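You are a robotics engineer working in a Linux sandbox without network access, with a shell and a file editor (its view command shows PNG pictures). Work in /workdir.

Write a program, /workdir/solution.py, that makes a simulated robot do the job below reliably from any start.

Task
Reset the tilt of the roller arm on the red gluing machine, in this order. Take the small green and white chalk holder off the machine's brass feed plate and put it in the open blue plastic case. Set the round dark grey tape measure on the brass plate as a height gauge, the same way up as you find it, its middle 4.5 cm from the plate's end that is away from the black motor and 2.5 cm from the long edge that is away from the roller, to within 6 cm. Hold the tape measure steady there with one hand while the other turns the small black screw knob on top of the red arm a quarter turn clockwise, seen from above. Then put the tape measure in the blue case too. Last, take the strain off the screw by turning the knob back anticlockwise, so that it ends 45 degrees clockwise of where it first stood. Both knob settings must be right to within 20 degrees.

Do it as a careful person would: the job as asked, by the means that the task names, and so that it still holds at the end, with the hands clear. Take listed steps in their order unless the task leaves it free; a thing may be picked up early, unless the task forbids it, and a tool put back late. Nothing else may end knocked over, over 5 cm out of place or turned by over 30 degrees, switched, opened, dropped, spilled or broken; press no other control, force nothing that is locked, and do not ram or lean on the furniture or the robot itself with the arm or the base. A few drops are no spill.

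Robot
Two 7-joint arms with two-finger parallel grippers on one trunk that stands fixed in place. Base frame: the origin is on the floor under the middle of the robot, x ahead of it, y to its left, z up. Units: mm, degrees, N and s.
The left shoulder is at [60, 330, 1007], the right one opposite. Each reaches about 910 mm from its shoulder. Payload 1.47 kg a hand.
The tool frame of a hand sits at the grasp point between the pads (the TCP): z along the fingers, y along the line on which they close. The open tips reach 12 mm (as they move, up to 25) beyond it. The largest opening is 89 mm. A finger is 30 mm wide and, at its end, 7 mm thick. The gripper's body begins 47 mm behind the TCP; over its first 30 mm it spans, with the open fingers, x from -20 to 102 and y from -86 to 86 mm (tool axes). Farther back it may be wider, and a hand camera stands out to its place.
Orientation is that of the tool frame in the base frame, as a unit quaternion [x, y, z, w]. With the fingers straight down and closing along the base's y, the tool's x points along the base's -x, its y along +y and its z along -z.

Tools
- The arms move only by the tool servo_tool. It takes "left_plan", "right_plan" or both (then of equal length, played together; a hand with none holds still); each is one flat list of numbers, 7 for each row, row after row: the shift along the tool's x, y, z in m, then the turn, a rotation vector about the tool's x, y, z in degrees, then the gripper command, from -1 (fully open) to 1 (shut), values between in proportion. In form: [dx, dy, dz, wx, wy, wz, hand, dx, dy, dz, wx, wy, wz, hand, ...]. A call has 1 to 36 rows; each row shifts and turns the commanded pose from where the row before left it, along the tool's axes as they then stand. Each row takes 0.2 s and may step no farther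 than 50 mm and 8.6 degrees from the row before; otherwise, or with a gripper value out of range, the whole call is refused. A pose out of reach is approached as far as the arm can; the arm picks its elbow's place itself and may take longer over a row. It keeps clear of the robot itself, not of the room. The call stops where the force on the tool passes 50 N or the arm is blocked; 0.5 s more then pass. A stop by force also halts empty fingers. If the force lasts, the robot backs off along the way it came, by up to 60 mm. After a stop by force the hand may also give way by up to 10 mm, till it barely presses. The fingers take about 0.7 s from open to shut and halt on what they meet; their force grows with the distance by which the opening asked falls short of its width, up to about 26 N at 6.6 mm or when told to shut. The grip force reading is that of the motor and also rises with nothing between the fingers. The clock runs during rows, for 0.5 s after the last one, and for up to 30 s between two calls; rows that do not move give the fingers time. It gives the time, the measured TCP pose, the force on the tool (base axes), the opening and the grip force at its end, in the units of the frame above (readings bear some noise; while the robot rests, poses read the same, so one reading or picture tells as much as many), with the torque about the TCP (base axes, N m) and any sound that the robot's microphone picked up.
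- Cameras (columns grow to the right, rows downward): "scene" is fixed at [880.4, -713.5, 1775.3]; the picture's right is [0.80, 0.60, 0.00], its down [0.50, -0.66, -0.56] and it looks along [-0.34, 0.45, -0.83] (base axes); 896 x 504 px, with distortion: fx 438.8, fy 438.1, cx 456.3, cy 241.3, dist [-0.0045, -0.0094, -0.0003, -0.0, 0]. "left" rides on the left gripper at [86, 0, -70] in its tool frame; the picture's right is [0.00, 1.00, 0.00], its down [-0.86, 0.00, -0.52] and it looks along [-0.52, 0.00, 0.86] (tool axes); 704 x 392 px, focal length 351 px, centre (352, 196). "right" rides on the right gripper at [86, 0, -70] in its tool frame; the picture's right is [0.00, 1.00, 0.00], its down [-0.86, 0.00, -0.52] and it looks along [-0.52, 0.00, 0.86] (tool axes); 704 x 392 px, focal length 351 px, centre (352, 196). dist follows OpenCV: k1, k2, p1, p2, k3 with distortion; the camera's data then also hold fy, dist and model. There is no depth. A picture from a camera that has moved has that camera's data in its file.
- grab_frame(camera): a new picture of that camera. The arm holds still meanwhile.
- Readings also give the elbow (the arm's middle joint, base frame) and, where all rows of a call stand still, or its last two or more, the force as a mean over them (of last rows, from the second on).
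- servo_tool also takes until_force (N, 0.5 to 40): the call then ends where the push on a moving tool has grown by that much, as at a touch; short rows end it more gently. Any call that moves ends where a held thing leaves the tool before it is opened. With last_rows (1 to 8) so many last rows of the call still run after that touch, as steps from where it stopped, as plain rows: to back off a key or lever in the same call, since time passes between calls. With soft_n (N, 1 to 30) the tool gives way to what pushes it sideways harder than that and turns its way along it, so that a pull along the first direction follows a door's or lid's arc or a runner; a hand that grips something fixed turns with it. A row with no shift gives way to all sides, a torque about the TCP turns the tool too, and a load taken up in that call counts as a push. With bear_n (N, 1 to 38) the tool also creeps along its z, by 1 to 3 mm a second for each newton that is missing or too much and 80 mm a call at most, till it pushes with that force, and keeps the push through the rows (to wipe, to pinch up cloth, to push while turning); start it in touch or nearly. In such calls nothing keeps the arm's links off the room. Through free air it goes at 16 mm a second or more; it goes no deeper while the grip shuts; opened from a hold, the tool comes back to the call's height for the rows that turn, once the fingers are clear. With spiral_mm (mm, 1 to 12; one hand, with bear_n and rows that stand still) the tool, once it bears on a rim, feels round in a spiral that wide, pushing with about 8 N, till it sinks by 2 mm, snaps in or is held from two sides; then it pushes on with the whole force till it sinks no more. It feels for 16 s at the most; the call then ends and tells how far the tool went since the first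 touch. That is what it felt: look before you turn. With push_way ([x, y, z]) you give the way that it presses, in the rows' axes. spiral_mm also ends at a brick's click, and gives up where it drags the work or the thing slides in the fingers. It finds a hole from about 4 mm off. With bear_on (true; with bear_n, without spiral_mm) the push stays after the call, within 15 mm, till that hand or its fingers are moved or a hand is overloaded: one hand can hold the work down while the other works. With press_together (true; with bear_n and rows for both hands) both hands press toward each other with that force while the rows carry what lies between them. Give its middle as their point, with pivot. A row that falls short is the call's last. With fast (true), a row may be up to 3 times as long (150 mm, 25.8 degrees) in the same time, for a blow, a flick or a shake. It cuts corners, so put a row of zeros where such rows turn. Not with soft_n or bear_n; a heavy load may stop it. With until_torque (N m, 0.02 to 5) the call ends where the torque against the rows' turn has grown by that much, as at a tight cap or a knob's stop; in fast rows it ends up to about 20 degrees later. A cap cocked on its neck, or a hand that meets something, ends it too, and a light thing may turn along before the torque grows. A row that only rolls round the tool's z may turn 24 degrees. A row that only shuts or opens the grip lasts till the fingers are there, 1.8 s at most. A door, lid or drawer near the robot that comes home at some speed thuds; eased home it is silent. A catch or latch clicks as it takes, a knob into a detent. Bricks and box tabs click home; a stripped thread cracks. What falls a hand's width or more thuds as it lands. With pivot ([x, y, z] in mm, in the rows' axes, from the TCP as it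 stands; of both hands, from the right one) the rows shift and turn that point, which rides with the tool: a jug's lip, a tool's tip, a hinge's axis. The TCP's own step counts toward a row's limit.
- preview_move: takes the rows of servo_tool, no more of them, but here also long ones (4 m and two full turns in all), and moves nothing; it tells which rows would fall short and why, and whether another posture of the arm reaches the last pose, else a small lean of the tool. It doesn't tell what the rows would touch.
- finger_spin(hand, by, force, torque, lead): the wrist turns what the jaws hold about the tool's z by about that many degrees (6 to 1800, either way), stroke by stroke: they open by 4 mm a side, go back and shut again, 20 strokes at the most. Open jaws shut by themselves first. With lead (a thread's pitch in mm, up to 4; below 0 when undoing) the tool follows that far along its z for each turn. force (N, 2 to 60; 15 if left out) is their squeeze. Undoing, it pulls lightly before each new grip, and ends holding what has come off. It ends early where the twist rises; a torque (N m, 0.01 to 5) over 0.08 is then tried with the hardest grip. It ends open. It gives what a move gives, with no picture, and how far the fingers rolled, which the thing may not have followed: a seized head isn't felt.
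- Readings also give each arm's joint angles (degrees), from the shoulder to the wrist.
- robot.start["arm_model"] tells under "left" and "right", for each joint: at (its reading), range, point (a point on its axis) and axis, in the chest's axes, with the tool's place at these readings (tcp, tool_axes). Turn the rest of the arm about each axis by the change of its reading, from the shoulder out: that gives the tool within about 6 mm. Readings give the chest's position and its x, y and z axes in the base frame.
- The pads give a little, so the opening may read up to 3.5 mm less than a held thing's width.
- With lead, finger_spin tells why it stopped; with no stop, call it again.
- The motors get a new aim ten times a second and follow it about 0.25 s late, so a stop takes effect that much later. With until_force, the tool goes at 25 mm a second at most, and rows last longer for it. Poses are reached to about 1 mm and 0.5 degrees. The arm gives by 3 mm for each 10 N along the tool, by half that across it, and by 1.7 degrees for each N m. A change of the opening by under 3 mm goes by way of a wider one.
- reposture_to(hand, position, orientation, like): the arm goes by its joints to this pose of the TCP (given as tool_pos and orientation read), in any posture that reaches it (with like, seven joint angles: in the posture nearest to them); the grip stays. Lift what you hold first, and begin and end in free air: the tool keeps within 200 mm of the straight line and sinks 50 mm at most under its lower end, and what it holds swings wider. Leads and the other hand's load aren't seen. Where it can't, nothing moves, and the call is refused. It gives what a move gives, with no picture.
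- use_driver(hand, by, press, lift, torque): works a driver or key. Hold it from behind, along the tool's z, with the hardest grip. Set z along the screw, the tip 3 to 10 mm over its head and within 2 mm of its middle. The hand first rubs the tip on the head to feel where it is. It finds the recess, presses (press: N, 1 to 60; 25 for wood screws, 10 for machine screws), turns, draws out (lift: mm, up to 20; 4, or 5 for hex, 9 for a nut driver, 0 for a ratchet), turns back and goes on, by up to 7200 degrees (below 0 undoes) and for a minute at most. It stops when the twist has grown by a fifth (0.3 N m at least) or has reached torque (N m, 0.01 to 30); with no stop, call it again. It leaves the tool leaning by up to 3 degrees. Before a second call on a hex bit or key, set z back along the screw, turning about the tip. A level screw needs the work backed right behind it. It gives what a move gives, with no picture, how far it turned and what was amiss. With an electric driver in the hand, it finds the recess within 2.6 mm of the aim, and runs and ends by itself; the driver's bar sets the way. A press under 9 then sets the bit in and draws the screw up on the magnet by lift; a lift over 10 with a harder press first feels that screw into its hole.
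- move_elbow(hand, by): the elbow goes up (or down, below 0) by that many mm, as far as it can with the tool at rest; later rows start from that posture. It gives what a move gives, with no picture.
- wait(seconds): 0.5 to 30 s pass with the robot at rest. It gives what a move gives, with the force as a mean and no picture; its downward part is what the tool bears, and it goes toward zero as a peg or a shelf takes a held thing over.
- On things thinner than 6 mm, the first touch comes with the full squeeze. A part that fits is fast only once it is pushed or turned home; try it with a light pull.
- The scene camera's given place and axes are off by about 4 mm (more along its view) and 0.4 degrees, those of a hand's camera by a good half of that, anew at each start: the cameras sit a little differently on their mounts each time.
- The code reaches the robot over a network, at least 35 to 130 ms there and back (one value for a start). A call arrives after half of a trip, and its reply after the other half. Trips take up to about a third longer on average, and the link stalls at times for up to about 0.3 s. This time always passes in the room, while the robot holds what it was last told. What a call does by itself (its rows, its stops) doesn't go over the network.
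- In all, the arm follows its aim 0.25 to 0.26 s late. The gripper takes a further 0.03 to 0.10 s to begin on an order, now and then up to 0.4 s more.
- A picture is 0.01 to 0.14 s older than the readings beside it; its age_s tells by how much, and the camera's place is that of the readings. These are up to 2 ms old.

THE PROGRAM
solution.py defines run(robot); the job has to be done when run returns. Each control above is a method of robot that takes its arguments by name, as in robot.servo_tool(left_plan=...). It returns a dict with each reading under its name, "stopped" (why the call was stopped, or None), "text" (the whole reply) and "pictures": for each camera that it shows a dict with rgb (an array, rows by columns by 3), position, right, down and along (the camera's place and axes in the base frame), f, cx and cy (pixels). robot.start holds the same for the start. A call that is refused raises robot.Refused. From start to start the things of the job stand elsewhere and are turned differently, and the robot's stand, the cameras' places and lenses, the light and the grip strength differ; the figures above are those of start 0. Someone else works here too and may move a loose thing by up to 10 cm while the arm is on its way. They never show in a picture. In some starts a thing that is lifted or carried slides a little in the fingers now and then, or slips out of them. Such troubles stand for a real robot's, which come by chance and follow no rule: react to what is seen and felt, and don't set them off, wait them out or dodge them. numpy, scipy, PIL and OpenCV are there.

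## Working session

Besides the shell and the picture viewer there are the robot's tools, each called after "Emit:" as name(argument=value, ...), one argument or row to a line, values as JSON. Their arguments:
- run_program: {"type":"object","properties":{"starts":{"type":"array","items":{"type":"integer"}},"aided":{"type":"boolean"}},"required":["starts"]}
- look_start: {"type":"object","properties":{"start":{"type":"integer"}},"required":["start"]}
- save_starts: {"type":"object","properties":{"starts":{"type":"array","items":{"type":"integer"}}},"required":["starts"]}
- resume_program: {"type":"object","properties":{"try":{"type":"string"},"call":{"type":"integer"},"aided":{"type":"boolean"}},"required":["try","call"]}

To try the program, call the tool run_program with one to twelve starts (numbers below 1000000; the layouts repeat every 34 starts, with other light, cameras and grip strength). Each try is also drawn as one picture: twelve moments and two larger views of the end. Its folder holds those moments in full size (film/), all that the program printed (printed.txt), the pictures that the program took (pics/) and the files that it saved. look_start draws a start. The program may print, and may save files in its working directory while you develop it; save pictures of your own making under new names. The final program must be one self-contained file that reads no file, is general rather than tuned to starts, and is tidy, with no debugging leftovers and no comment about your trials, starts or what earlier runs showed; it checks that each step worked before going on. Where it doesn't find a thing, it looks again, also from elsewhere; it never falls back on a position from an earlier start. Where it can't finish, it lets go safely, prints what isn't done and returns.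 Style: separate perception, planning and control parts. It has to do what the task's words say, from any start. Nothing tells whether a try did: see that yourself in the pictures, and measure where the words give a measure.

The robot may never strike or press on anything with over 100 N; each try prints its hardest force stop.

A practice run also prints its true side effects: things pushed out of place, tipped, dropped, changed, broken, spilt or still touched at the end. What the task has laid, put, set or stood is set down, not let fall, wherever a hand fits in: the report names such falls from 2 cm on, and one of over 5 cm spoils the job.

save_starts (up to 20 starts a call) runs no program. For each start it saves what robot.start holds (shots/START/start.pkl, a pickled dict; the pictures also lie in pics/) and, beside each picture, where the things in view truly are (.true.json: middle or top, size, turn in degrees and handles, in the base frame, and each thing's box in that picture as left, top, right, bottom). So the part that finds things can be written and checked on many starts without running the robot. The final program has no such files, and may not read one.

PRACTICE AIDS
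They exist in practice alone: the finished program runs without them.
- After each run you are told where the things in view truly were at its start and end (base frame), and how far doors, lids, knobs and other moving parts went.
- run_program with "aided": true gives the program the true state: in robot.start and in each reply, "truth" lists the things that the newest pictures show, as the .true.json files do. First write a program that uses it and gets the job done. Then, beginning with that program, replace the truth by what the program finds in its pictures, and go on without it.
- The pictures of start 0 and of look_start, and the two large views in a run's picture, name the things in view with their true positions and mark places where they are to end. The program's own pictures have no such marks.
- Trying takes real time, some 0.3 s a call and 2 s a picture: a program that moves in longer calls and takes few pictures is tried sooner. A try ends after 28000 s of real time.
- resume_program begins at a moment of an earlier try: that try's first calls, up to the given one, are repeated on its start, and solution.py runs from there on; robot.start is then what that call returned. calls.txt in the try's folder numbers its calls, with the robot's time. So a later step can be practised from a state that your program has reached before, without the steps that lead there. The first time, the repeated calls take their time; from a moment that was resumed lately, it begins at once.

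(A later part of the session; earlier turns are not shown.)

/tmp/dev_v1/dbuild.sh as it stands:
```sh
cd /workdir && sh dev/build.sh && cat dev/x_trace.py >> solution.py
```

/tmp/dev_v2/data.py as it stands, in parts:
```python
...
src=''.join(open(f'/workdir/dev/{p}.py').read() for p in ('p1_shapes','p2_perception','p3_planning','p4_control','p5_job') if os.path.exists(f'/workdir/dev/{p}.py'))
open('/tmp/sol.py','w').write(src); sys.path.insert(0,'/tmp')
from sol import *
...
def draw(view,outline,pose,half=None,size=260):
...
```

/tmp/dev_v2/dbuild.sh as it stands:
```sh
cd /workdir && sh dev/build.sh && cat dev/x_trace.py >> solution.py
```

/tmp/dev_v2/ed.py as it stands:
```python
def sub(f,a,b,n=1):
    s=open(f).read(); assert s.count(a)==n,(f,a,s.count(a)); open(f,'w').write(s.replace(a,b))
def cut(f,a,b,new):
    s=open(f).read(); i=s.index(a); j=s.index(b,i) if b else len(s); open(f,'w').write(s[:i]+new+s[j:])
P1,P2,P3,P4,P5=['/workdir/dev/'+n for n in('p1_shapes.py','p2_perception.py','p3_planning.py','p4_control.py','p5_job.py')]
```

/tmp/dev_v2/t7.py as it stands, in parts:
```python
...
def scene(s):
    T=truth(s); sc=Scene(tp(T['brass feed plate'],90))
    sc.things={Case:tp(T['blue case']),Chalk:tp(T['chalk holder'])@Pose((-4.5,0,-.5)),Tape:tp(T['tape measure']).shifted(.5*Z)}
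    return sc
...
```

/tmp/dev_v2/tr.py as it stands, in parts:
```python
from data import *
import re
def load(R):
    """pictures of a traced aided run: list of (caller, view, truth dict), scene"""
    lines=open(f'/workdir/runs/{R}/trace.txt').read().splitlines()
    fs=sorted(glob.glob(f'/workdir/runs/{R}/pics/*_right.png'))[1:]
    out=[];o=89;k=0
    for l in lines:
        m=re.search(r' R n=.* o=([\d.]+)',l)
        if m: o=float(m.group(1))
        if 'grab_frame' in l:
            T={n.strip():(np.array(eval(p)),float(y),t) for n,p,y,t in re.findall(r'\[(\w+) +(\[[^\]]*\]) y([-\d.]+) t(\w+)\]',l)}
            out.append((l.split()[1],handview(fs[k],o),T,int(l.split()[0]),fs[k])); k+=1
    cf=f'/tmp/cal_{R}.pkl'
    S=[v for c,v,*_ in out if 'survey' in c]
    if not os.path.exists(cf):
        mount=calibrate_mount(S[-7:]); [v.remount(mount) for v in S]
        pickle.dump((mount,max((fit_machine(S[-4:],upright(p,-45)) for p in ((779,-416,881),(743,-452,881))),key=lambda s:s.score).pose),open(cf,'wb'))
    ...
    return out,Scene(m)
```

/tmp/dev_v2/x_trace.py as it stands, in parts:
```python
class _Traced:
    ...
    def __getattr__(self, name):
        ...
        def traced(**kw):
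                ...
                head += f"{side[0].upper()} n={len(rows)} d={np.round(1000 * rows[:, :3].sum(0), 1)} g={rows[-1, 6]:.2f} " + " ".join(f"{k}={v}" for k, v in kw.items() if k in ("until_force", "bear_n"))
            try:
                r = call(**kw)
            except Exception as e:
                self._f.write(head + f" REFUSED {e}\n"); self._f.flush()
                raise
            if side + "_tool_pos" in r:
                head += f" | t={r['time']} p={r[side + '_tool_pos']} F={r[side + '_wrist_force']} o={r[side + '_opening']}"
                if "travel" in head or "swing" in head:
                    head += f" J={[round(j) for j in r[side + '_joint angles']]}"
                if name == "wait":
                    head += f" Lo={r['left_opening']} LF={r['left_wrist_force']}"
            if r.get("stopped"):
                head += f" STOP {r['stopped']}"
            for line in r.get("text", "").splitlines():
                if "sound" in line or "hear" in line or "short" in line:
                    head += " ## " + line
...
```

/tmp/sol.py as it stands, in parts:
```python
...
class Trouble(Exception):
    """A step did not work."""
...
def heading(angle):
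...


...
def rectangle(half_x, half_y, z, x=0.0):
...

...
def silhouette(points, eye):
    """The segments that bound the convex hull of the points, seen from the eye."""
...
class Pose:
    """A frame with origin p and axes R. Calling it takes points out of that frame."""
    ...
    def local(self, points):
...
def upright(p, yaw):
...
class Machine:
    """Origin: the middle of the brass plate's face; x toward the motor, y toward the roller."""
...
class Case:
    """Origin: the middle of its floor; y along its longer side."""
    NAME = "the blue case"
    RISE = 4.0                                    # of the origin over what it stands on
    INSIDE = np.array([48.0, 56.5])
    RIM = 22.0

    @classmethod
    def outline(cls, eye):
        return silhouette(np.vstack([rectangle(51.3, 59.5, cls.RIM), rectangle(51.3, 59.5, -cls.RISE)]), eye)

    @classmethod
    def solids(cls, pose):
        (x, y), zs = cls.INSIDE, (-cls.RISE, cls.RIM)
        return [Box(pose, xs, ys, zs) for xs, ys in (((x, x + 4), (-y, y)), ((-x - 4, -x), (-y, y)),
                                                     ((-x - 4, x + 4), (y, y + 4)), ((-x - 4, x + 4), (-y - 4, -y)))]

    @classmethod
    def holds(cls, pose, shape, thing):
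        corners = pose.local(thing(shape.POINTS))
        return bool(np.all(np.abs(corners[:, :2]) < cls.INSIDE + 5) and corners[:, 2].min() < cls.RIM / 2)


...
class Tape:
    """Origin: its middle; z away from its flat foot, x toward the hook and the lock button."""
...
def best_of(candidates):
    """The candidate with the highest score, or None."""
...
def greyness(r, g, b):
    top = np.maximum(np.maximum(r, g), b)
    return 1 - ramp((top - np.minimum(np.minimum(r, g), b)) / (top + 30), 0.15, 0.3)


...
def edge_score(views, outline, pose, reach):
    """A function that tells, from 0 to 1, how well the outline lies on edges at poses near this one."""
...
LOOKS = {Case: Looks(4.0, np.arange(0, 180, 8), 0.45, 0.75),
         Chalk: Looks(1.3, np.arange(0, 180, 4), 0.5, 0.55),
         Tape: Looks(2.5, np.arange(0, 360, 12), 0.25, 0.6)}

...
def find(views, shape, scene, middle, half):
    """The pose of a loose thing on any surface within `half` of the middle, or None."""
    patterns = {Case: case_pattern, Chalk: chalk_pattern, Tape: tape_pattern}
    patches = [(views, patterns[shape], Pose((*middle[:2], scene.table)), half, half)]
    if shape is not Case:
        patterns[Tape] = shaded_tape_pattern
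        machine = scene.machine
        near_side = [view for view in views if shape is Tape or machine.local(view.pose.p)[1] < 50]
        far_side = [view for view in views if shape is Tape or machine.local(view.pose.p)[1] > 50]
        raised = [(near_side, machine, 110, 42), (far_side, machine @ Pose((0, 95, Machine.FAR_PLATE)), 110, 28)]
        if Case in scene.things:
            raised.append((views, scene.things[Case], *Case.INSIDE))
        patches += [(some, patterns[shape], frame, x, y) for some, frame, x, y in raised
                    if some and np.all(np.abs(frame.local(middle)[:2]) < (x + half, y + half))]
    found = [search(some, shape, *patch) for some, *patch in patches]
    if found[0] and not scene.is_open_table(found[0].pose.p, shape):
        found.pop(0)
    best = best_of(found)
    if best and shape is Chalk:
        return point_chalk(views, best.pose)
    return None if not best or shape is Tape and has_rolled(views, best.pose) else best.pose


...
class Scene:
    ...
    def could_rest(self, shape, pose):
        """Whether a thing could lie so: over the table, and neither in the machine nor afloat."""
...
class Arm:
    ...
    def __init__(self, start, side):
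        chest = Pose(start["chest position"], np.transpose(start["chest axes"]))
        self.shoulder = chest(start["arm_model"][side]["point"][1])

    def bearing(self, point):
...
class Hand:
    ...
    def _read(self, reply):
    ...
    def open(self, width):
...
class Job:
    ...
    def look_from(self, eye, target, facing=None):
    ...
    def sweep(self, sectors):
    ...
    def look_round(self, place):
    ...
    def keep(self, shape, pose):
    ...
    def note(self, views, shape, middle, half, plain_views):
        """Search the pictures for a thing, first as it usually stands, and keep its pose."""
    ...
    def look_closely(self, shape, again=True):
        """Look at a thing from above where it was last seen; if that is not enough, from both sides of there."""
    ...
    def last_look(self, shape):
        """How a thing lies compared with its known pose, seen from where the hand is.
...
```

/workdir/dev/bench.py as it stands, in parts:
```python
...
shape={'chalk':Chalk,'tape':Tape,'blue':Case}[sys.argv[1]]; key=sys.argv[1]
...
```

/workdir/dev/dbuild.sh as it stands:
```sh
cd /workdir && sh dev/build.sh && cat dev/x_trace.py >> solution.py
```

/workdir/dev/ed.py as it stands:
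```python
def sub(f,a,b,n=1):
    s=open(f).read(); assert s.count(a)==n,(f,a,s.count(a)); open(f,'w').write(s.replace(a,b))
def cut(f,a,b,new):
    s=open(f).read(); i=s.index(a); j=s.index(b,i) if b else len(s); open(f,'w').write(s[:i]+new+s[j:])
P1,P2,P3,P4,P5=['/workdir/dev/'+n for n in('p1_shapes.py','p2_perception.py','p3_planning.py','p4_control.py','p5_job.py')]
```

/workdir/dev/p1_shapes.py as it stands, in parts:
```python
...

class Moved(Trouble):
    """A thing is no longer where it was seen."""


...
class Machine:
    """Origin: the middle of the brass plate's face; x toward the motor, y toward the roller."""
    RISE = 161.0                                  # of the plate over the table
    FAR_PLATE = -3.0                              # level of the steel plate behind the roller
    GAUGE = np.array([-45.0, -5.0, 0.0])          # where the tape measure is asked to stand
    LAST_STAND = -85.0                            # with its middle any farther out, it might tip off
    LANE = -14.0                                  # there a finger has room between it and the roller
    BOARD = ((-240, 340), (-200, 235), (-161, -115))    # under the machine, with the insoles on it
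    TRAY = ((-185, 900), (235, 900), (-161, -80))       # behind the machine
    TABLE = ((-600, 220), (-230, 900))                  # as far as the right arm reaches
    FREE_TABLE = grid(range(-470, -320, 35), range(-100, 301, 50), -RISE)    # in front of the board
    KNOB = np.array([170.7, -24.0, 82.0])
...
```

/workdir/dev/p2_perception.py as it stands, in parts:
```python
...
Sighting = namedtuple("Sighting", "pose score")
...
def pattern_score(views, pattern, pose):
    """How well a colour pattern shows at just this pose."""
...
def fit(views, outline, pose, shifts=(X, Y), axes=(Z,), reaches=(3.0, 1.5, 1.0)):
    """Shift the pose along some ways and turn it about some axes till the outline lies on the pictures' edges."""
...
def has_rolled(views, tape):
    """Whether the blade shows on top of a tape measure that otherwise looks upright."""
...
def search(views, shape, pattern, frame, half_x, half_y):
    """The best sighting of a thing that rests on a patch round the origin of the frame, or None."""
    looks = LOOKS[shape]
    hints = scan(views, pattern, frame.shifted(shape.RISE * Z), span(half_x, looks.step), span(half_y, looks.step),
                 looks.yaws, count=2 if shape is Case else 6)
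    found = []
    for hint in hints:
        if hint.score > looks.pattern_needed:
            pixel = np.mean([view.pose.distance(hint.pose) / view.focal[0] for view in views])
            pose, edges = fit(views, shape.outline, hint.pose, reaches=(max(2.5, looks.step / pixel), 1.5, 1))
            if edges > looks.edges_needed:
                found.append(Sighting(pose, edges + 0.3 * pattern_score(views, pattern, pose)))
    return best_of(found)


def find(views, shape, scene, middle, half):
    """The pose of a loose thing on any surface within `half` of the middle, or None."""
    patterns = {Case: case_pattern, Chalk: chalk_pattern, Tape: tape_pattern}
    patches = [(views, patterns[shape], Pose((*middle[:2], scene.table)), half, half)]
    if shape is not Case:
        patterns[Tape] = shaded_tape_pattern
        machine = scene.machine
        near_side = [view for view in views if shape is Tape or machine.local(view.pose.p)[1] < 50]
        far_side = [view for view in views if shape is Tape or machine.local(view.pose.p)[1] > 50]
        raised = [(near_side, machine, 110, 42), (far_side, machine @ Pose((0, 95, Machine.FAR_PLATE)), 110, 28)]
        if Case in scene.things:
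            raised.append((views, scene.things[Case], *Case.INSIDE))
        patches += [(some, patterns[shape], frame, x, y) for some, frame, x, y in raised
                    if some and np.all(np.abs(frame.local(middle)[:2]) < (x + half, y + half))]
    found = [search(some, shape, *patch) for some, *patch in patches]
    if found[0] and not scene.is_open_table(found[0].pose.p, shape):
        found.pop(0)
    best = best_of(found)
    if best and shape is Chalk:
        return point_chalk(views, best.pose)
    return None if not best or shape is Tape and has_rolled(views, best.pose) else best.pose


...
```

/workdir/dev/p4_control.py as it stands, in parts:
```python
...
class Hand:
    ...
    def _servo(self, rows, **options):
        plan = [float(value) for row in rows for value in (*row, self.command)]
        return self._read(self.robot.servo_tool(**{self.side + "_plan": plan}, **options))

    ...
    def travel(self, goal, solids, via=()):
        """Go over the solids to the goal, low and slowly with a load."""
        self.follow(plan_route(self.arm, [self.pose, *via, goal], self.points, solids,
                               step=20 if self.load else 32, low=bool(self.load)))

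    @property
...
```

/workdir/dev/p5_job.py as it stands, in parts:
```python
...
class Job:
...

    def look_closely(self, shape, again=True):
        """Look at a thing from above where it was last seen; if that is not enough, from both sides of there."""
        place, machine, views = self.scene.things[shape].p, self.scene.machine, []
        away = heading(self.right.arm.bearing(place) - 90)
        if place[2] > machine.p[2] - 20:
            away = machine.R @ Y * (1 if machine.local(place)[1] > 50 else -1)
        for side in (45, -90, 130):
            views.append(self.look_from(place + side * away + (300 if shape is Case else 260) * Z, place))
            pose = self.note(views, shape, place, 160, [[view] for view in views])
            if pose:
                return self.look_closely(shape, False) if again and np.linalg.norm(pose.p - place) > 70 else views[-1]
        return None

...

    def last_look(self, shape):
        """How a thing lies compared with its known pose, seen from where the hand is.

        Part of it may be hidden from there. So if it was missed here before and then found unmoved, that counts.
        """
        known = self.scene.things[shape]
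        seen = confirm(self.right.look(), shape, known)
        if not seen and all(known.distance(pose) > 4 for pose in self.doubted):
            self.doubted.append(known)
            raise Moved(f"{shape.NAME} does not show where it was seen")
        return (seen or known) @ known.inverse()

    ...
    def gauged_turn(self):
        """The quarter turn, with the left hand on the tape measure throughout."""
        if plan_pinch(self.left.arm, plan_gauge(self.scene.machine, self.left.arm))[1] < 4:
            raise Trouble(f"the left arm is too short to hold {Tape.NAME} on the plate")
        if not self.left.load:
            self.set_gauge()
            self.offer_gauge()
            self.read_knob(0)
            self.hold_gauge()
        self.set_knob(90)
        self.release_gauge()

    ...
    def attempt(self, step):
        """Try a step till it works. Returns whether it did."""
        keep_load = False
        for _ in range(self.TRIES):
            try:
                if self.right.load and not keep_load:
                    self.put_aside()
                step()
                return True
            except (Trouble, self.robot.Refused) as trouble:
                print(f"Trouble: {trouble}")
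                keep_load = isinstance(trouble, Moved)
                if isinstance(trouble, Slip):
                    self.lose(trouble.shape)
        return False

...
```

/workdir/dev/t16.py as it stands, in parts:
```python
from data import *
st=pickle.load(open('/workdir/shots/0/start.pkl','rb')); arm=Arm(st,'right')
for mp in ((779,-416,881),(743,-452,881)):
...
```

```bash
cd /workdir/dev; python - <<'E'
from ed import *
cut(P5,'    def look_closely(','    def last_look(','''    def look_closely(self, shape, place, again=True):
        """Look for a thing from above a place; if that is not enough, from both sides of there."""
        machine, views = self.scene.machine, []
        away = heading(self.right.arm.bearing(place) - 90)
        if place[2] > machine.p[2] - 20:
            away = machine.R @ Y * (1 if machine.local(place)[1] > 50 else -1)
        for side in (45, -90, 130):
            views.append(self.look_from(place + side * away + (300 if shape is Case else 260) * Z, place))
            pose = self.note(views, shape, place, 160, [[view] for view in views])
            if pose and again and np.linalg.norm(pose.p - place) > 70:
                return self.look_closely(shape, pose.p, again=False)
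            if pose:
                return views[-1]
        return None

    def likely_places(self, shape):
        """Where to look for a thing: where it was, then wherever wider and wider overviews suggest."""
        known, machine = self.scene.things.get(shape), self.scene.machine
        if known:
            yield known.p
            views = self.look_round(known.p)
            if self.note(views, shape, known.p, 300, [views]):
                yield self.scene.things[shape].p
        if shape is Chalk:
            yield from (machine(plate) for plate in (Machine.FAR_PLATE, (0, 0, 0)))
        for sectors in (self.SWEEP, self.WIDER_SWEEP):
            views = self.sweep(sectors)
            if self.note(views, shape, self.bench, 450, [views]):
                yield self.scene.things[shape].p

    def locate(self, shape):
        """Find a thing anew. Returns a close picture that shows it."""
        last_seen = self.scene.things.get(shape)
        for place in self.likely_places(shape):
            view = self.look_closely(shape, place)
            if view:
                return view
            self.keep(shape, last_seen)
        raise Trouble(f"{shape.NAME} was not found")

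''')
sub(P1,"FAR_PLATE = -3.0                              # level of the steel plate behind the roller","FAR_PLATE = (0.0, 95.0, -3.0)                 # the steel plate behind the roller")
sub(P2,"Pose((0, 95, Machine.FAR_PLATE))","Pose(Machine.FAR_PLATE)")
E
python bench.py tape; cd ..; sh dev/dbuild.sh; python -c "import solution"
```

```text
017_start0 0.77 0.73 0.66 0.80 0.77 0.78 0.85 0.78 0.83 0.79 0.83 0.80 0.83 0.78 0.78 0.77 0.70 0.78
017_start2 0.78 0.79 112:NONE 114:NONE
018_start2 0.74 61:NONE 63:NONE 65:NONE 0.78 0.77 0.78 0.78 0.78 212:NONE 0.79
018_start3 0.75 0.79 0.78 0.81 0.81 0.79 0.87 0.78 0.79 0.87
018_start31 0.83 0.78 0.75 0.75 0.75 0.80 0.78 0.84 0.69 0.81 0.81 0.82
018_start6 0.79 0.78 0.78 0.76 0.78 228:NONE 0.84 0.77 262:NONE 0.84
```

Emit:
run_program(
  starts=[12,8,14,22,23,20],
  aided=true,
)

```text
start 12: the program ran to its end; ended at 440 s after 200 calls; force stops 0; side effects: none; picture: runs/019_start12/film.png
truly, at the start (base frame, mm): chalk holder middle [838.0, -325.0, 884.0], turned -45.0 degrees; blue case top [659.0, 79.0, 724.0], turned 6.0 degrees; tape measure middle [392.0, -83.0, 753.0], turned -138.0 degrees; brass feed plate top [779.0, -416.0, 881.0], turned -135.0 degrees; roller gap knob middle [883.0, -554.0, 963.0], turned to -0.0 degrees (shut -180.0, open 540.0); size 43 right insole middle [517.0, -680.0, 888.0]; size 43 right insole middle [521.0, -677.0, 879.0]; size 43 right insole middle [524.0, -674.0, 870.0]; size 43 left insole middle [502.0, -811.0, 963.0]
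truly, at the end (base frame, mm): chalk holder middle [661.0, 53.0, 729.0], turned -8.0 degrees; blue case top [659.0, 79.0, 724.0], turned 6.0 degrees; tape measure middle [652.0, 109.0, 757.0], turned -164.0 degrees; brass feed plate top [779.0, -416.0, 881.0], turned -135.0 degrees; roller gap knob middle [883.0, -554.0, 963.0], turned to 41.8 degrees (shut -180.0, open 540.0); size 43 right insole middle [517.0, -680.0, 888.0]
truly, parts that move: roller gap knob turns from -180 (shut) to 540 (open) degrees: -0 at the start, -0 to 87.9 on the way, 41.8 at the end; pressure roller turns from 0 (shut) to 360 (open) degrees: 0 at the start, 0 to 0 on the way, -0 at the end; gap screw slides from -3 (shut) to 7 (open) mm: -0 at the start, -0 to 1 on the way, 0.5 at the end; glue roller turns from 0 (shut) to 360 (open) degrees: 0 at the start, 0 to 0 on the way, 0 at the end; glue valve turns from 65 (shut) to 0 (open) degrees: 65 at the start, 65 to 65 on the way, 65 at the end; pressure arm turns from 0 (shut) to 14 (open) degrees: -0 at the start, -0 to 0.5 on the way, 0.2 at the end
The job is done.

start 8: the program ran to its end; ended at 391 s after 193 calls; force stops 0; side effects: none; picture: runs/019_start8/film.png
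truly, at the start (base frame, mm): chalk holder middle [746.0, -391.0, 887.0], turned 46.0 degrees; blue case top [754.0, 95.0, 724.0], turned 35.0 degrees; tape measure middle [513.0, -38.0, 753.0], turned -145.0 degrees; brass feed plate top [779.0, -416.0, 881.0], turned -135.0 degrees; roller gap knob middle [883.0, -554.0, 963.0], turned to -0.0 degrees (shut -180.0, open 540.0); size 43 right insole middle [517.0, -680.0, 888.0]; size 43 right insole middle [521.0, -677.0, 879.0]; size 43 right insole middle [524.0, -674.0, 870.0]; size 43 left insole middle [502.0, -811.0, 963.0]; size 43 left insole middle [507.0, -814.0, 953.0]; size 43 left insole middle [509.0, -809.0, 945.0]; size 43 left insole middle [497.0, -799.0, 928.0]; size 43 left insole middle [490.0, -794.0, 920.0]; size 43 left insole middle [499.0, -808.0, 937.0]; size 43 left insole middle [495.0, -792.0, 911.0]; size 43 left insole middle [481.0, -780.0, 895.0]
truly, at the end (base frame, mm): chalk holder middle [762.0, 70.0, 729.0], turned 25.0 degrees; blue case top [754.0, 95.0, 724.0], turned 35.0 degrees; tape measure middle [743.0, 105.0, 757.0], turned -155.0 degrees; brass feed plate top [779.0, -416.0, 881.0], turned -135.0 degrees; roller gap knob middle [883.0, -554.0, 963.0], turned to 41.6 degrees (shut -180.0, open 540.0)
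truly, parts that move: roller gap knob turns from -180 (shut) to 540 (open) degrees: -0 at the start, -0 to 87.2 on the way, 41.6 at the end; pressure roller turns from 0 (shut) to 360 (open) degrees: 0 at the start, 0 to 0 on the way, -0 at the end; gap screw slides from -3 (shut) to 7 (open) mm: -0 at the start, -0 to 1 on the way, 0.5 at the end; glue roller turns from 0 (shut) to 360 (open) degrees: 0 at the start, 0 to 0 on the way, 0 at the end; glue valve turns from 65 (shut) to 0 (open) degrees: 65 at the start, 65 to 65 on the way, 65 at the end; pressure arm turns from 0 (shut) to 14 (open) degrees: -0 at the start, -0 to 0.5 on the way, 0.2 at the end
The job is done.

start 14: the program ran to its end; ended at 394 s after 193 calls; force stops 0; side effects: none; picture: runs/019_start14/film.png
truly, at the start (base frame, mm): chalk holder middle [775.0, -401.0, 887.0], turned 105.0 degrees; blue case top [699.0, 70.0, 724.0], turned -162.0 degrees; tape measure middle [419.0, -34.0, 753.0], turned 170.0 degrees; brass feed plate top [779.0, -416.0, 881.0], turned -135.0 degrees; roller gap knob middle [883.0, -554.0, 963.0], turned to -0.0 degrees (shut -180.0, open 540.0)
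truly, at the end (base frame, mm): chalk holder middle [683.0, 89.0, 729.0], turned 178.0 degrees; blue case top [700.0, 68.0, 724.0], turned -162.0 degrees; tape measure middle [707.0, 41.0, 757.0], turned -152.0 degrees; brass feed plate top [779.0, -416.0, 881.0], turned -135.0 degrees; roller gap knob middle [883.0, -554.0, 963.0], turned to 44.8 degrees (shut -180.0, open 540.0)
truly, parts that move: roller gap knob turns from -180 (shut) to 540 (open) degrees: -0 at the start, -0.1 to 89 on the way, 44.8 at the end; pressure roller turns from 0 (shut) to 360 (open) degrees: 0 at the start, 0 to 0 on the way, 0 at the end; gap screw slides from -3 (shut) to 7 (open) mm: -0 at the start, -0 to 1 on the way, 0.5 at the end; glue roller turns from 0 (shut) to 360 (open) degrees: 0 at the start, 0 to 0 on the way, 0 at the end; glue valve turns from 65 (shut) to 0 (open) degrees: 65 at the start, 65 to 65 on the way, 65 at the end; pressure arm turns from 0 (shut) to 14 (open) degrees: -0 at the start, -0 to 0.5 on the way, 0.3 at the end
The job is done.

start 22: the program ran to its end; ended at 425 s after 206 calls; force stops 0; side effects: none; picture: runs/019_start22/film.png
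truly, at the start (base frame, mm): chalk holder middle [823.0, -432.0, 887.0], turned -51.0 degrees; blue case top [663.0, 141.0, 724.0], turned -105.0 degrees; tape measure middle [435.0, -107.0, 753.0], turned -50.0 degrees; brass feed plate top [779.0, -416.0, 881.0], turned -135.0 degrees; roller gap knob middle [883.0, -554.0, 963.0], turned to -0.0 degrees (shut -180.0, open 540.0)
truly, at the end (base frame, mm): chalk holder middle [647.0, 156.0, 729.0], turned 46.0 degrees; blue case top [663.0, 141.0, 724.0], turned -105.0 degrees; tape measure middle [681.0, 133.0, 757.0], turned 45.0 degrees; brass feed plate top [779.0, -416.0, 881.0], turned -135.0 degrees; roller gap knob middle [883.0, -554.0, 963.0], turned to 43.1 degrees (shut -180.0, open 540.0)
truly, parts that move: roller gap knob turns from -180 (shut) to 540 (open) degrees: -0 at the start, -0 to 86.1 on the way, 43.1 at the end; pressure roller turns from 0 (shut) to 360 (open) degrees: 0 at the start, 0 to 0 on the way, -0 at the end; gap screw slides from -3 (shut) to 7 (open) mm: -0 at the start, -0 to 1 on the way, 0.5 at the end; glue roller turns from 0 (shut) to 360 (open) degrees: 0 at the start, 0 to 0 on the way, 0 at the end; glue valve turns from 65 (shut) to 0 (open) degrees: 65 at the start, 65 to 65 on the way, 65 at the end; pressure arm turns from 0 (shut) to 14 (open) degrees: -0 at the start, -0 to 0.5 on the way, 0.2 at the end
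The job is done.

start 23: the program ran to its end; ended at 411 s after 200 calls; force stops 0; side effects: none; picture: runs/019_start23/film.png
truly, at the start (base frame, mm): chalk holder middle [783.0, -380.0, 884.0], turned -45.0 degrees; blue case top [554.0, -10.0, 724.0], turned -76.0 degrees; tape measure middle [320.0, -179.0, 753.0], turned -146.0 degrees; brass feed plate top [743.0, -452.0, 881.0], turned -135.0 degrees; roller gap knob middle [847.0, -590.0, 963.0], turned to -0.0 degrees (shut -180.0, open 540.0)
truly, at the end (base frame, mm): chalk holder middle [542.0, -32.0, 729.0], turned -18.0 degrees; blue case top [554.0, -10.0, 724.0], turned -76.0 degrees; tape measure middle [560.0, 17.0, 757.0], turned -166.0 degrees; brass feed plate top [743.0, -452.0, 881.0], turned -135.0 degrees; roller gap knob middle [847.0, -589.0, 963.0], turned to 45.9 degrees (shut -180.0, open 540.0)
truly, parts that move: roller gap knob turns from -180 (shut) to 540 (open) degrees: -0 at the start, -0 to 89.7 on the way, 45.9 at the end; pressure roller turns from 0 (shut) to 360 (open) degrees: 0 at the start, 0 to 0 on the way, -0 at the end; gap screw slides from -3 (shut) to 7 (open) mm: -0 at the start, -0 to 1 on the way, 0.5 at the end; glue roller turns from 0 (shut) to 360 (open) degrees: 0 at the start, 0 to 0 on the way, 0 at the end; glue valve turns from 65 (shut) to 0 (open) degrees: 65 at the start, 65 to 65 on the way, 65 at the end; pressure arm turns from 0 (shut) to 14 (open) degrees: -0 at the start, -0 to 0.5 on the way, 0.3 at the end
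The job is done.

start 20: the program ran to its end; ended at 186 s after 74 calls; force stops 0; side effects: none; picture: runs/019_start20/film.png
truly, at the start (base frame, mm): chalk holder middle [857.0, -507.0, 887.0], turned -123.0 degrees; blue case top [689.0, 102.0, 724.0], turned 138.0 degrees; tape measure middle [357.0, -147.0, 753.0], turned 9.0 degrees; brass feed plate top [814.0, -452.0, 881.0], turned -135.0 degrees; roller gap knob middle [918.0, -590.0, 963.0], turned to -0.0 degrees (shut -180.0, open 540.0)
truly, at the end (base frame, mm): chalk holder middle [685.0, 81.0, 729.0], turned 164.0 degrees; blue case top [689.0, 102.0, 724.0], turned 138.0 degrees; tape measure middle [772.0, -431.0, 915.0], turned -47.0 degrees; roller gap knob middle [918.0, -590.0, 963.0], turned to -0.0 degrees (shut -180.0, open 540.0)
truly, parts that move: roller gap knob turns from -180 (shut) to 540 (open) degrees: -0 at the start, -0 to -0 on the way, -0 at the end; pressure roller turns from 0 (shut) to 360 (open) degrees: 0 at the start, 0 to 0 on the way, 0 at the end; glue roller turns from 0 (shut) to 360 (open) degrees: 0 at the start, 0 to 0 on the way, 0 at the end; gap screw slides from -3 (shut) to 7 (open) mm: -0 at the start, -0 to -0 on the way, -0 at the end; glue valve turns from 65 (shut) to 0 (open) degrees: 65 at the start, 65 to 65 on the way, 65 at the end; pressure arm turns from 0 (shut) to 14 (open) degrees: -0 at the start, -0 to -0 on the way, -0 at the end
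Trouble: the left arm is too short to hold the tape measure on the plate
Trouble: the left arm is too short to hold the tape measure on the plate
Trouble: the left arm is too short to hold the tape measure on the plate
Trouble: the left arm is too short to hold the tape measure on the plate
Trouble: the left arm is too short to hold the tape measure on the plate
Trouble: the left arm is too short to hold the tape measure on the plate
Trouble: the left arm is too short to hold the tape measure on the plate
Trouble: the left arm is too short to hold the tape measure on the plate
Not done: hold the tape measure and turn the knob a quarter turn clockwise; put the tape measure in the case; turn the knob back to 45 degrees; see that both things still lie in the case
```

```bash
cd /workdir/dev; grep -c NONE ../runs/019*/notes.txt; for s in 12 8 14 22 23; do python s.py 019_start$s | grep "NONE\|\[-\?[0-9]*, -\?[0-9]*, -\?[0-9]*, -\?[0-9]*,\|##\| e[4-9]/\| e[0-9][0-9]/\|\.[0-9], "; done; cat > t15.py <<'E'
from tr import *
ims=[]
for R,ns in (('018_start2',(59,61,63,65,212)),('018_start6',(228,262)),('017_start2',(112,114))):
    out,scene=load(R)
    for c,v,T,n,f in out:
        if n in ns:
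            t=upright(T['tape'][0],T['tape'][1])
            im=draw(v,lambda e:np.zeros((0,2,3)),t,half=75,size=200); cv2.putText(im,f'{R[9:]}:{n}',(4,14),0,.5,(255,0,255)); ims.append(im)
            g=fit([v],Tape.outline,t); print(R,n,t.local(v.pose.p),'edges %.2f'%g.score,'pat %.2f shaded %.2f'%(pattern_score([v],tape_pattern,g.pose),pattern_score([v],shaded_tape_pattern,g.pose)),has_rolled([v],g.pose))
ims+=[ims[0]*0]*(10-len(ims))
cv2.imwrite('m0.png',np.vstack([np.hstack(ims[k:k+5]) for k in range(0,10,5)]))
E
python t15.py
```

```text
../runs/019_start12/notes.txt:0
../runs/019_start14/notes.txt:0
../runs/019_start20/notes.txt:0
../runs/019_start22/notes.txt:0
../runs/019_start23/notes.txt:0
../runs/019_start8/notes.txt:0
40 travel<look_from<look_closely t110.6 [366, -138, 917] o88.7  [-117, 39, 139, 162, -23, 29, 8] 
43 travel<grip<fetch_tape t115.1 [391, -82, 834] o59.6  [-93, -3, 130, 139, 4, 39, -7] 
51 travel<carry<set_gauge t132.1 [736, -390, 972] o31.7  [-166, -57, 128, 42, 42, 93, 28] 
108 knob 29.8 | 116 set_knob<gauged_turn t284.9 [881, -552, 966] o45.0 [-8.7, 1.4, 0.1]  
157 cf Case e4/0 s0.96
160 knob 87.2 | 173 knob 64.6 | 181 set_knob<ease_knob t369.4 [882, -554, 966] o46.1 [-8.8, -0.3, 1.3]  
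44 travel<grip<fetch_tape t118.8 [418, -33, 833] o59.5  [-69, -22, 111, 133, 22, 35, 37] 
52 travel<carry<set_gauge t135.9 [737, -394, 969] o32.0  [-152, -50, 123, 64, 36, 76, 26] 
58 travel<look_from<look_closely t148.0 [439, -365, 1198] o41.5  [-121, 44, 145, 112, -34, 88, 29] 
54 travel<grip<fetch_tape t142.9 [434, -107, 833] o60.1  [-65, -35, 98, 134, 36, 46, 59] 
64 travel<carry<set_gauge t161.1 [738, -390, 968] o32.0  [-151, -51, 121, 64, 39, 76, 25] 
110 set_knob<gauged_turn t250.4 [884, -556, 965] o45.1 [9.3, -7.7, -0.2]  
173 knob 86.1 | 186 knob 63.2 | 194 set_knob<ease_knob t400.5 [881, -554, 965] o46.0 [-9.0, 0.3, -0.4]  
112 knob 30.2 | 120 set_knob<gauged_turn t261.6 [849, -589, 966] o44.6 [7.0, 1.6, -1.6]  
018_start2 61 [  0.9 -43.9 267.7] edges 0.77 pat 0.00 shaded 0.30 False
018_start2 63 [ -1.4  87.5 271.4] edges 0.84 pat -0.00 shaded 0.17 False
018_start2 65 [   5.3 -128.5  270.2] edges 0.73 pat -0.00 shaded 0.19 False
018_start2 212 [ 41.9  -5.1 234.6] edges 0.78 pat 0.01 shaded 0.35 False
018_start6 228 [ 28.3 -33.9 261.6] edges 0.80 pat 0.08 shaded 0.27 False
018_start6 262 [ 26.9 -31.1 264. ] edges 0.81 pat 0.07 shaded 0.25 False
017_start2 112 [  3.8  91.4 258.7] edges 0.85 pat -0.00 shaded 0.19 False
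017_start2 114 [   7.9 -131.9  261.7] edges 0.77 pat -0.00 shaded 0.20 False
```

View /workdir/dev/m0.png

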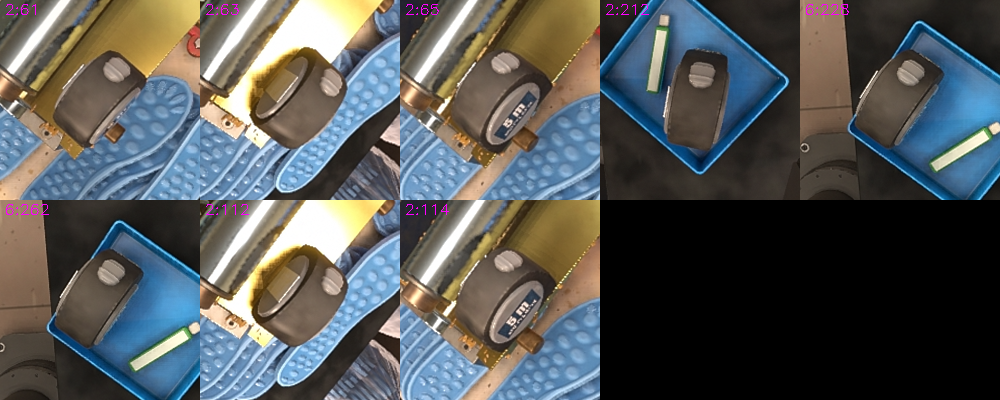

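```bash
cd /workdir/dev; python - <<'E'
import pickle
st=pickle.load(open('/workdir/shots/0/start.pkl','rb')); print(st['arm_model']['right']['range'])
from ed import *
sub(P2,"/ (top + 30), 0.15, 0.3)","/ (top + 30), 0.18, 0.33)")
sub(P2,"np.arange(0, 360, 12), 0.25, 0.6)","np.arange(0, 360, 12), 0.15, 0.6)")
E
cat > fp.py <<'E'
# false positives: search for SHAPE in looks where it is absent from the search window
from tr import *
import sol
shape={'chalk':Chalk,'tape':Tape}[sys.argv[1]]; key=sys.argv[1]; sc=[]
sol.LOOKS[shape]=sol.LOOKS[shape]._replace(edges_needed=0.4)
for R in sys.argv[2:]:
    out,scene=load(R); res=[]
    for c,v,T,n,f in out:
        if 'look_closely' not in c: continue
        if 'blue' in T: scene.things[Case]=upright(T['blue'][0],T['blue'][1])
        mid=v.pose.p-260*Z
        if key in T and np.abs(T[key][0]-mid)[:2].max()<200: continue
        p=find([v],shape,scene,mid,160)
        if p and key in T and np.linalg.norm(p.p-T[key][0])<15: continue
        res.append(f"{n}:{edge_score([v],shape.outline,p,2.)(p):.2f}" if p else '-')
    print(R,*res,flush=True)
E
python bench.py tape 017_start2 018_start2 018_start6 019_start8 019_start22 & python fp.py tape 018_start2 018_start6 018_start31 018_start3 019_start8 019_start22 > /tmp/fp.txt; wait; cat /tmp/fp.txt;  python fp.py chalk 018_start2 018_start6 018_start31 018_start3 019_start8 019_start22
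```

```text
[[-175.0, 175.0], [-116.0, 118.0], [-175.0, 175.0], [-3.0, 181.0], [-175.0, 175.0], [-95.0, 178.0], [-175.0, 175.0]]
017_start2 0.78 0.79 112:[   0.6   -0.1    0.3 -178.5]/0.78 114:NONE
018_start2 0.74 0.78 0.84 65:NONE 0.78 0.77 0.78 0.78 0.78 0.78 0.79
018_start6 0.79 0.78 0.78 0.76 0.78 0.80 0.84 0.77 0.81 0.84
019_start8 0.71 0.76 0.76 0.80 0.78 0.77 0.78 0.76
019_start22 0.77 0.76 0.76 0.77 0.76 0.80 0.77 0.80
018_start2 18:0.40 41:0.50 156:0.45
018_start6 18:0.56 - 40:0.50 52:0.43 63:0.45 75:0.44 87:0.47 205:0.42
018_start31 18:0.43 - - - - 52:0.50 - -
018_start3 18:0.44 31:0.44 -
019_start8 18:0.41 - 134:0.58
019_start22 18:0.50 28:0.40 - -
018_start2 - - - - - - - -
018_start6 - - - - -
018_start31 - - - - - -
018_start3 - - - -
019_start8 - 60:0.66 62:0.63 80:0.51 136:0.62
019_start22 - - - - -
```

```bash
cd /workdir/dev; python - <<'E'
from ed import *
sub(P2,'''            if edges > looks.edges_needed:
                found.append(Sighting(pose, edges + 0.3 * pattern_score(views, pattern, pose)))''','''            colours = pattern_score(views, pattern, pose)
            if edges > looks.edges_needed and colours > looks.pattern_needed:
                found.append(Sighting(pose, edges + 0.3 * colours))''')
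sub(P4,'''        """Go over the solids to the goal, low and slowly with a load."""
''','''        """Go over the solids to the goal, low and slowly with a load."""
        if 15 < abs(self.joints[2]) < 75:             # an elbow left out to the side lets the shoulder wind up
            self._read(self.robot.move_elbow(hand=self.side, by=100))
''')
sub(P1,'''class Moved(Trouble):''','''class Hopeless(Trouble):
    """A step cannot work, however often it is tried."""


class Moved(Trouble):''')
sub(P5,'raise Trouble(f"the left arm is too short','raise Hopeless(f"the left arm is too short')
sub(P5,'''                keep_load = isinstance(trouble, Moved)
''','''                if isinstance(trouble, Hopeless):
                    break
                keep_load = isinstance(trouble, Moved)
''')
sub('x_trace.py','if "travel" in head or "swing" in head:','if "travel" in head or "swing" in head or name == "move_elbow":')
sub('fp.py',"""{edge_score([v],shape.outline,p,2.)(p):.2f}" if p""","""{edge_score([v],shape.outline,p,2.)(p):.2f}/{pattern_score([v],chalk_pattern if shape is Chalk else shaded_tape_pattern,p):.2f}@{scene.machine.local(p.p).round()}" if p""")
E
python fp.py chalk 019_start8 & python fp.py tape 018_start6 019_start8 > /tmp/fp.txt; wait; cat /tmp/fp.txt; python t17.py & python bench.py tape 017_start0 017_start2 018_start2 018_start6 > /tmp/b.txt; wait; cat /tmp/b.txt
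```

```text
019_start8 - - - - -
018_start6 18:0.56/0.38@[-41.  68.  30.] - 40:0.50/0.42@[21. 56. 30.] 52:0.43/0.42@[18. 68. 30.] 63:0.45/0.32@[-10.  69.  30.] 75:0.44/0.41@[-17.  69.  30.] 87:0.47/0.34@[41. 58. 30.] -
019_start8 18:0.41/0.38@[-4. 38. 33.] - -
017_start0 0.77 0.73 0.66 0.80 0.77 0.78 0.85 0.78 0.83 0.79 0.83 0.80 0.83 0.78 0.78 0.77 0.70 0.78
017_start2 0.78 0.79 112:NONE 114:NONE
018_start2 0.74 0.78 0.84 65:NONE 0.78 0.77 0.78 0.78 0.78 0.78 0.79
018_start6 0.79 0.78 0.78 0.76 0.78 0.80 0.84 0.77 0.81 0.84Traceback (most recent call last):
  File "/workdir/dev/t17.py", line 2, in <module>
    MM=pickle.load(open('/tmp/mm.pkl','rb'))
AttributeError: Can't get attribute 'Pose' on <module 'sol' from '/tmp/sol.py'>
```

```bash
cd /workdir/dev; python - <<'E'
from ed import *
sub('data.py',"open('/tmp/sol.py','w').write(src);","open(f'/tmp/sol{os.getpid()}.tmp','w').write(src); os.replace(f'/tmp/sol{os.getpid()}.tmp','/tmp/sol.py');")
sub(P2,'''        found.pop(0)
    best = best_of(found)
''','''        found.pop(0)
    best = best_of(seen for seen in found if seen and scene.could_rest(shape, seen.pose))
''')
sub(P1,'''    RIM = 22.0
''','''    RIM = 22.0
    POINTS = np.vstack([rectangle(51.3, 59.5, RIM), rectangle(51.3, 59.5, -RISE)])
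''')
sub(P1,"silhouette(np.vstack([rectangle(51.3, 59.5, cls.RIM), rectangle(51.3, 59.5, -cls.RISE)]), eye)","silhouette(cls.POINTS, eye)")
E
python t17.py; python - <<'E'
import json,glob,numpy as np
from data import *
for n in ('blue case','tape measure'):
    P=[]
    for s in range(34):
        T={t['name']:t for f in glob.glob(f'/workdir/shots/{s}/pics/*scene.true.json') for t in (lambda j:j['things'] if isinstance(j,dict) else j)(json.load(open(f)))}
        if n in T and 'brass feed plate' in T: P.append(upright(T['brass feed plate']['top'],-45).local(T[n].get('centre') or T[n]['top']))
    print(n,len(P),np.min(P,0),np.max(P,0))
E
cd ..; sh dev/dbuild.sh; python -c "import solution"
```

```text
009_start22 | [-0.2 -0.9  0.1] e0.75 p1.28 | [-0.4 -0.9  0.7] e0.78 p1.44 | [-0.3 -0.5 -0.1] e0.79 p1.51 | T[ 0.2 -2.1  3.4] | T[-0.1 -0.2 -0.2]
010_start23 | [  -0.2   -0.5 -177.6] e0.51 p0.29 | [-0.5 -0.8 -0.2] e0.84 p1.22 | [-0.2 -0.2 -1. ] e0.82 p1.19 | T[ 1.6 -0.7 -0.7] | T[ 0.2 -0.4 -0.7]
010_start12 | None | [  -0.5   -1.2 -180. ] e0.70 p1.12 | [-1.1 -0.3 -0.5] e0.75 p1.28 | T[ 1.2 -1.   1.5] | T[ 1.3  0.2 -0.6]
010_start33 | [-0.1 -0.2 -0.3] e0.73 p1.05 | [1.2 0.5 1.9] e0.82 p0.85 | [ 0.1 -0.7 -0.5] e0.74 p1.17 | T[ 1.2  1.3 -0.5] | T[ 0.5  0.1 -0.4]
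010_start8 | [ 1.   0.2 -0.4] e0.71 p1.22 | [1.5 0.4 0.8] e0.80 p1.54 | [1.3 1.1 0.4] e0.76 p1.35 | T[-1.5 -1.   0.5] | T[-0.3 -0.7 -0.1]
010_start20 | [ 0.1 -0.3 -1.1] e0.77 p1.05 | [-0.4  0.2 -0.5] e0.86 p1.49 | [-0.   0.4  0.1] e0.74 p1.08 | T[0.6 0.  0.1] | T[ 0.4 -0.1  0.2]
010_start59 | [-0.5  0.6  0.3] e0.81 p1.46 | [-0.8  1.3  0.2] e0.83 p1.62 | [-0.4  0.6  0.6] e0.79 p1.54 | T[-0.4  1.1  0.7] | T[-0.1 -0.2 -0.1]
blue case 34 [-523.3  -12.7 -157. ] [-363.5  343.7 -157. ]
tape measure 34 [-564.3 -124.5 -128. ] [-338.  181. -128.]
```

Emit:
run_program(
  starts=[12,14,22],
  aided=true,
)

```text
start 12: the program ran to its end; ended at 467 s after 234 calls; force stops 0; side effects: none; picture: runs/020_start12/film.png
truly, at the start (base frame, mm): chalk holder middle [838.0, -325.0, 884.0], turned -45.0 degrees; blue case top [659.0, 79.0, 724.0], turned 6.0 degrees; tape measure middle [392.0, -83.0, 753.0], turned -138.0 degrees; brass feed plate top [779.0, -416.0, 881.0], turned -135.0 degrees; roller gap knob middle [883.0, -554.0, 963.0], turned to -0.0 degrees (shut -180.0, open 540.0); size 43 right insole middle [517.0, -680.0, 888.0]; size 43 right insole middle [521.0, -677.0, 879.0]; size 43 right insole middle [524.0, -674.0, 870.0]; size 43 left insole middle [502.0, -811.0, 963.0]
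truly, at the end (base frame, mm): chalk holder middle [668.0, 62.0, 729.0], turned 35.0 degrees; blue case top [660.0, 81.0, 724.0], turned 6.0 degrees; tape measure middle [656.0, 104.0, 757.0], turned -154.0 degrees; brass feed plate top [779.0, -416.0, 881.0], turned -135.0 degrees; roller gap knob middle [883.0, -554.0, 963.0], turned to 44.4 degrees (shut -180.0, open 540.0)
truly, parts that move: roller gap knob turns from -180 (shut) to 540 (open) degrees: -0 at the start, -0 to 88.6 on the way, 44.4 at the end; pressure roller turns from 0 (shut) to 360 (open) degrees: 0 at the start, 0 to 0 on the way, 0 at the end; gap screw slides from -3 (shut) to 7 (open) mm: -0 at the start, -0 to 1 on the way, 0.5 at the end; glue roller turns from 0 (shut) to 360 (open) degrees: 0 at the start, 0 to 0 on the way, 0 at the end; glue valve turns from 65 (shut) to 0 (open) degrees: 65 at the start, 65 to 65 on the way, 65 at the end; pressure arm turns from 0 (shut) to 14 (open) degrees: -0 at the start, -0 to 0.5 on the way, 0.3 at the end
Trouble: the chalk holder did not come to rest where it should
The job is done.

start 14: the program ran to its end; ended at 394 s after 203 calls; force stops 0; side effects: none; picture: runs/020_start14/film.png
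truly, at the start (base frame, mm): chalk holder middle [775.0, -401.0, 887.0], turned 105.0 degrees; blue case top [699.0, 70.0, 724.0], turned -162.0 degrees; tape measure middle [419.0, -34.0, 753.0], turned 170.0 degrees; brass feed plate top [779.0, -416.0, 881.0], turned -135.0 degrees; roller gap knob middle [883.0, -554.0, 963.0], turned to -0.0 degrees (shut -180.0, open 540.0)
truly, at the end (base frame, mm): chalk holder middle [682.0, 88.0, 729.0], turned 178.0 degrees; blue case top [699.0, 65.0, 724.0], turned -162.0 degrees; tape measure middle [701.0, 41.0, 757.0], turned -162.0 degrees; brass feed plate top [779.0, -416.0, 881.0], turned -135.0 degrees; roller gap knob middle [883.0, -554.0, 963.0], turned to 43.6 degrees (shut -180.0, open 540.0)
truly, parts that move: roller gap knob turns from -180 (shut) to 540 (open) degrees: -0 at the start, -0 to 88.6 on the way, 43.6 at the end; pressure roller turns from 0 (shut) to 360 (open) degrees: 0 at the start, 0 to 0 on the way, -0 at the end; gap screw slides from -3 (shut) to 7 (open) mm: -0 at the start, -0 to 1 on the way, 0.5 at the end; glue roller turns from 0 (shut) to 360 (open) degrees: 0 at the start, 0 to 0 on the way, 0 at the end; glue valve turns from 65 (shut) to 0 (open) degrees: 65 at the start, 65 to 65 on the way, 65 at the end; pressure arm turns from 0 (shut) to 14 (open) degrees: -0 at the start, -0 to 0.5 on the way, 0.2 at the end
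The job is done.

start 22: the program ran to its end; ended at 486 s after 245 calls; force stops 0; side effects: none; picture: runs/020_start22/film.png
truly, at the start (base frame, mm): chalk holder middle [823.0, -432.0, 887.0], turned -51.0 degrees; blue case top [663.0, 141.0, 724.0], turned -105.0 degrees; tape measure middle [435.0, -107.0, 753.0], turned -50.0 degrees; brass feed plate top [779.0, -416.0, 881.0], turned -135.0 degrees; roller gap knob middle [883.0, -554.0, 963.0], turned to -0.0 degrees (shut -180.0, open 540.0)
truly, at the end (base frame, mm): chalk holder middle [671.0, 170.0, 729.0], turned -15.0 degrees; blue case top [663.0, 141.0, 724.0], turned -105.0 degrees; tape measure middle [649.0, 135.0, 757.0], turned -5.0 degrees; brass feed plate top [779.0, -416.0, 881.0], turned -135.0 degrees; roller gap knob middle [883.0, -554.0, 963.0], turned to 41.6 degrees (shut -180.0, open 540.0)
truly, parts that move: roller gap knob turns from -180 (shut) to 540 (open) degrees: -0 at the start, -0 to 86.2 on the way, 41.6 at the end; pressure roller turns from 0 (shut) to 360 (open) degrees: 0 at the start, 0 to 0 on the way, 0 at the end; gap screw slides from -3 (shut) to 7 (open) mm: -0 at the start, -0 to 1 on the way, 0.5 at the end; glue roller turns from 0 (shut) to 360 (open) degrees: 0 at the start, 0 to 0 on the way, 0 at the end; glue valve turns from 65 (shut) to 0 (open) degrees: 65 at the start, 65 to 65 on the way, 65 at the end; pressure arm turns from 0 (shut) to 14 (open) degrees: -0 at the start, -0 to 0.5 on the way, 0.2 at the end
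Trouble: the tape measure slipped out of the fingers
The job is done.
```

```bash
cd /workdir; for s in 12 14; do grep -h "J=" runs/020_start$s/trace.txt | sed -n 7,32p | sed 's/ [a-z_<]* \(move_elbow\|servo_tool\|reposture_to\).* t=\([0-9]*\).*J=\[\([-0-9]*\), \([-0-9]*\), \([-0-9]*\).*/ \1 t\2 \3,\4,\5/; s/servo_tool/s/; s/move_elbow/E/' | tr '\n' '|'; echo; done; python dev/s.py 020_start12 20 90;  python dev/s.py 020_start22 50 250 | grep -v "cf \|knob"
```

```text
10 s t23 -6,18,-2|12 s t26 -26,19,11|14 s t30 -12,4,0|16 s t32 14,40,-3|18 s t65 -3,43,14|21 s t73 13,55,-3|29 s t91 30,46,13|36 s t102 -44,56,68|42 E t113 -8,26,26|43 s t117 -29,-33,15|44 reposture_to t119 -5,-31,0|45 s t123 14,0,8|49 s t138 16,23,13|58 s t153 33,66,0|68 s t168 21,28,8|71 s t175 18,-31,12|74 s t180 8,2,29|84 E t194 8,-1,29|85 s t200 -6,50,1|91 s t211 -17,5,8|94 s t215 -17,6,8|97 s t222 -5,47,1|110 s t243 -14,-1,6|113 s t249 -14,45,-2|116 s t257 46,49,3|125 s t271 -26,57,17|
10 s t21 -6,18,-2|12 s t24 -27,19,10|14 s t28 -12,5,-1|16 s t30 13,38,-5|18 s t64 -20,14,12|21 s t73 -9,44,-2|29 s t94 16,67,25|39 E t107 16,68,24|40 s t109 7,38,28|43 E t114 15,36,17|44 s t117 7,-19,26|47 E t121 7,-19,26|48 s t123 -4,11,46|57 E t135 -4,8,46|58 s t141 -19,40,26|64 E t151 -3,39,-1|65 s t153 -17,5,8|68 s t158 -17,6,8|71 s t165 -5,47,1|84 s t184 -14,-1,6|87 s t191 -14,46,-1|90 s t200 44,50,6|97 s t212 -25,57,16|104 E t225 -5,54,-19|105 s t226 -10,45,-11|110 s t232 -21,57,7|
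22 cf Chalk e1/-180 s0.83
26 cf Chalk e2/-180 s0.68
27 shut<grip<fetch_chalk t82.0 [825, -307, 910] o12.2   
30 cf Case e1/-180 s0.98
32 cf Case e1/-180 s0.95
33 feel<set_down<stow t95.4 [652, 103, 781] o11.6   STOP stopped in row 8 (right hand): TOUCH
38 feel<set_down<put_aside t107.4 [532, -96, 754] o11.6   STOP stopped in row 7 (right hand): TOUCH
47 find Chalk e1/1
50 cf Chalk e1/1 s0.90
55 cf Chalk e1/0 s0.89
56 shut<grip<fetch_chalk t147.8 [524, -79, 747] o12.4   
59 cf Case e1/179 s0.96
62 cf Case e2/179 s0.92
64 feel<set_down<stow t162.0 [664, 60, 752] o12.4   STOP stopped in row 9 (right hand): TOUCH
70 find Chalk e2/0; cf Case e1/-180 s0.98
72 find Tape e2/-1
75 cf Tape e2/-1 s0.71
81 cf Tape e2/-1 s0.72
82 shut<grip<fetch_tape t190.6 [391, -84, 769] o31.8   
87 feel<set_down<set_gauge t204.4 [740, -393, 935] o31.8   STOP stopped in row 6 (right hand): TOUCH

58 find Tape e2/-1
67 shut<grip<fetch_tape t156.3 [435, -106, 770] o32.0   
72 feel<set_down<set_gauge t169.5 [736, -395, 932] o32.0   STOP stopped in row 9 (right hand): TOUCH
79 find Tape e1/0
82 find Tape e1/0
92 shut<grip<fetch_tape t201.0 [737, -397, 938] o32.0   
95 feel<set_down<offer_gauge t206.2 [712, -370, 938] o32.0   STOP stopped in row 9 (right hand): TOUCH
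102 find Tape e1/0
161 find Tape e1/-1
170 shut<grip<fetch_tape t340.8 [712, -368, 938] o31.8   
172 travel<carry<stow t348.6 [649, -19, 809] o0.2   STOP stopped in row 22 (right hand): the held thing left the tool; the commanded pose is n
178 find Case e1/-180; find Chalk e2/-1
181 find Tape e2/-1
184 find Tape e2/-1; find_fallen Tape e2/-1
194 shut<grip<fetch_tape t401.3 [660, -36, 769] o31.9   
202 feel<set_down<stow t414.2 [648, 135, 773] o31.9   STOP stopped in row 9 (right hand): TOUCH
```

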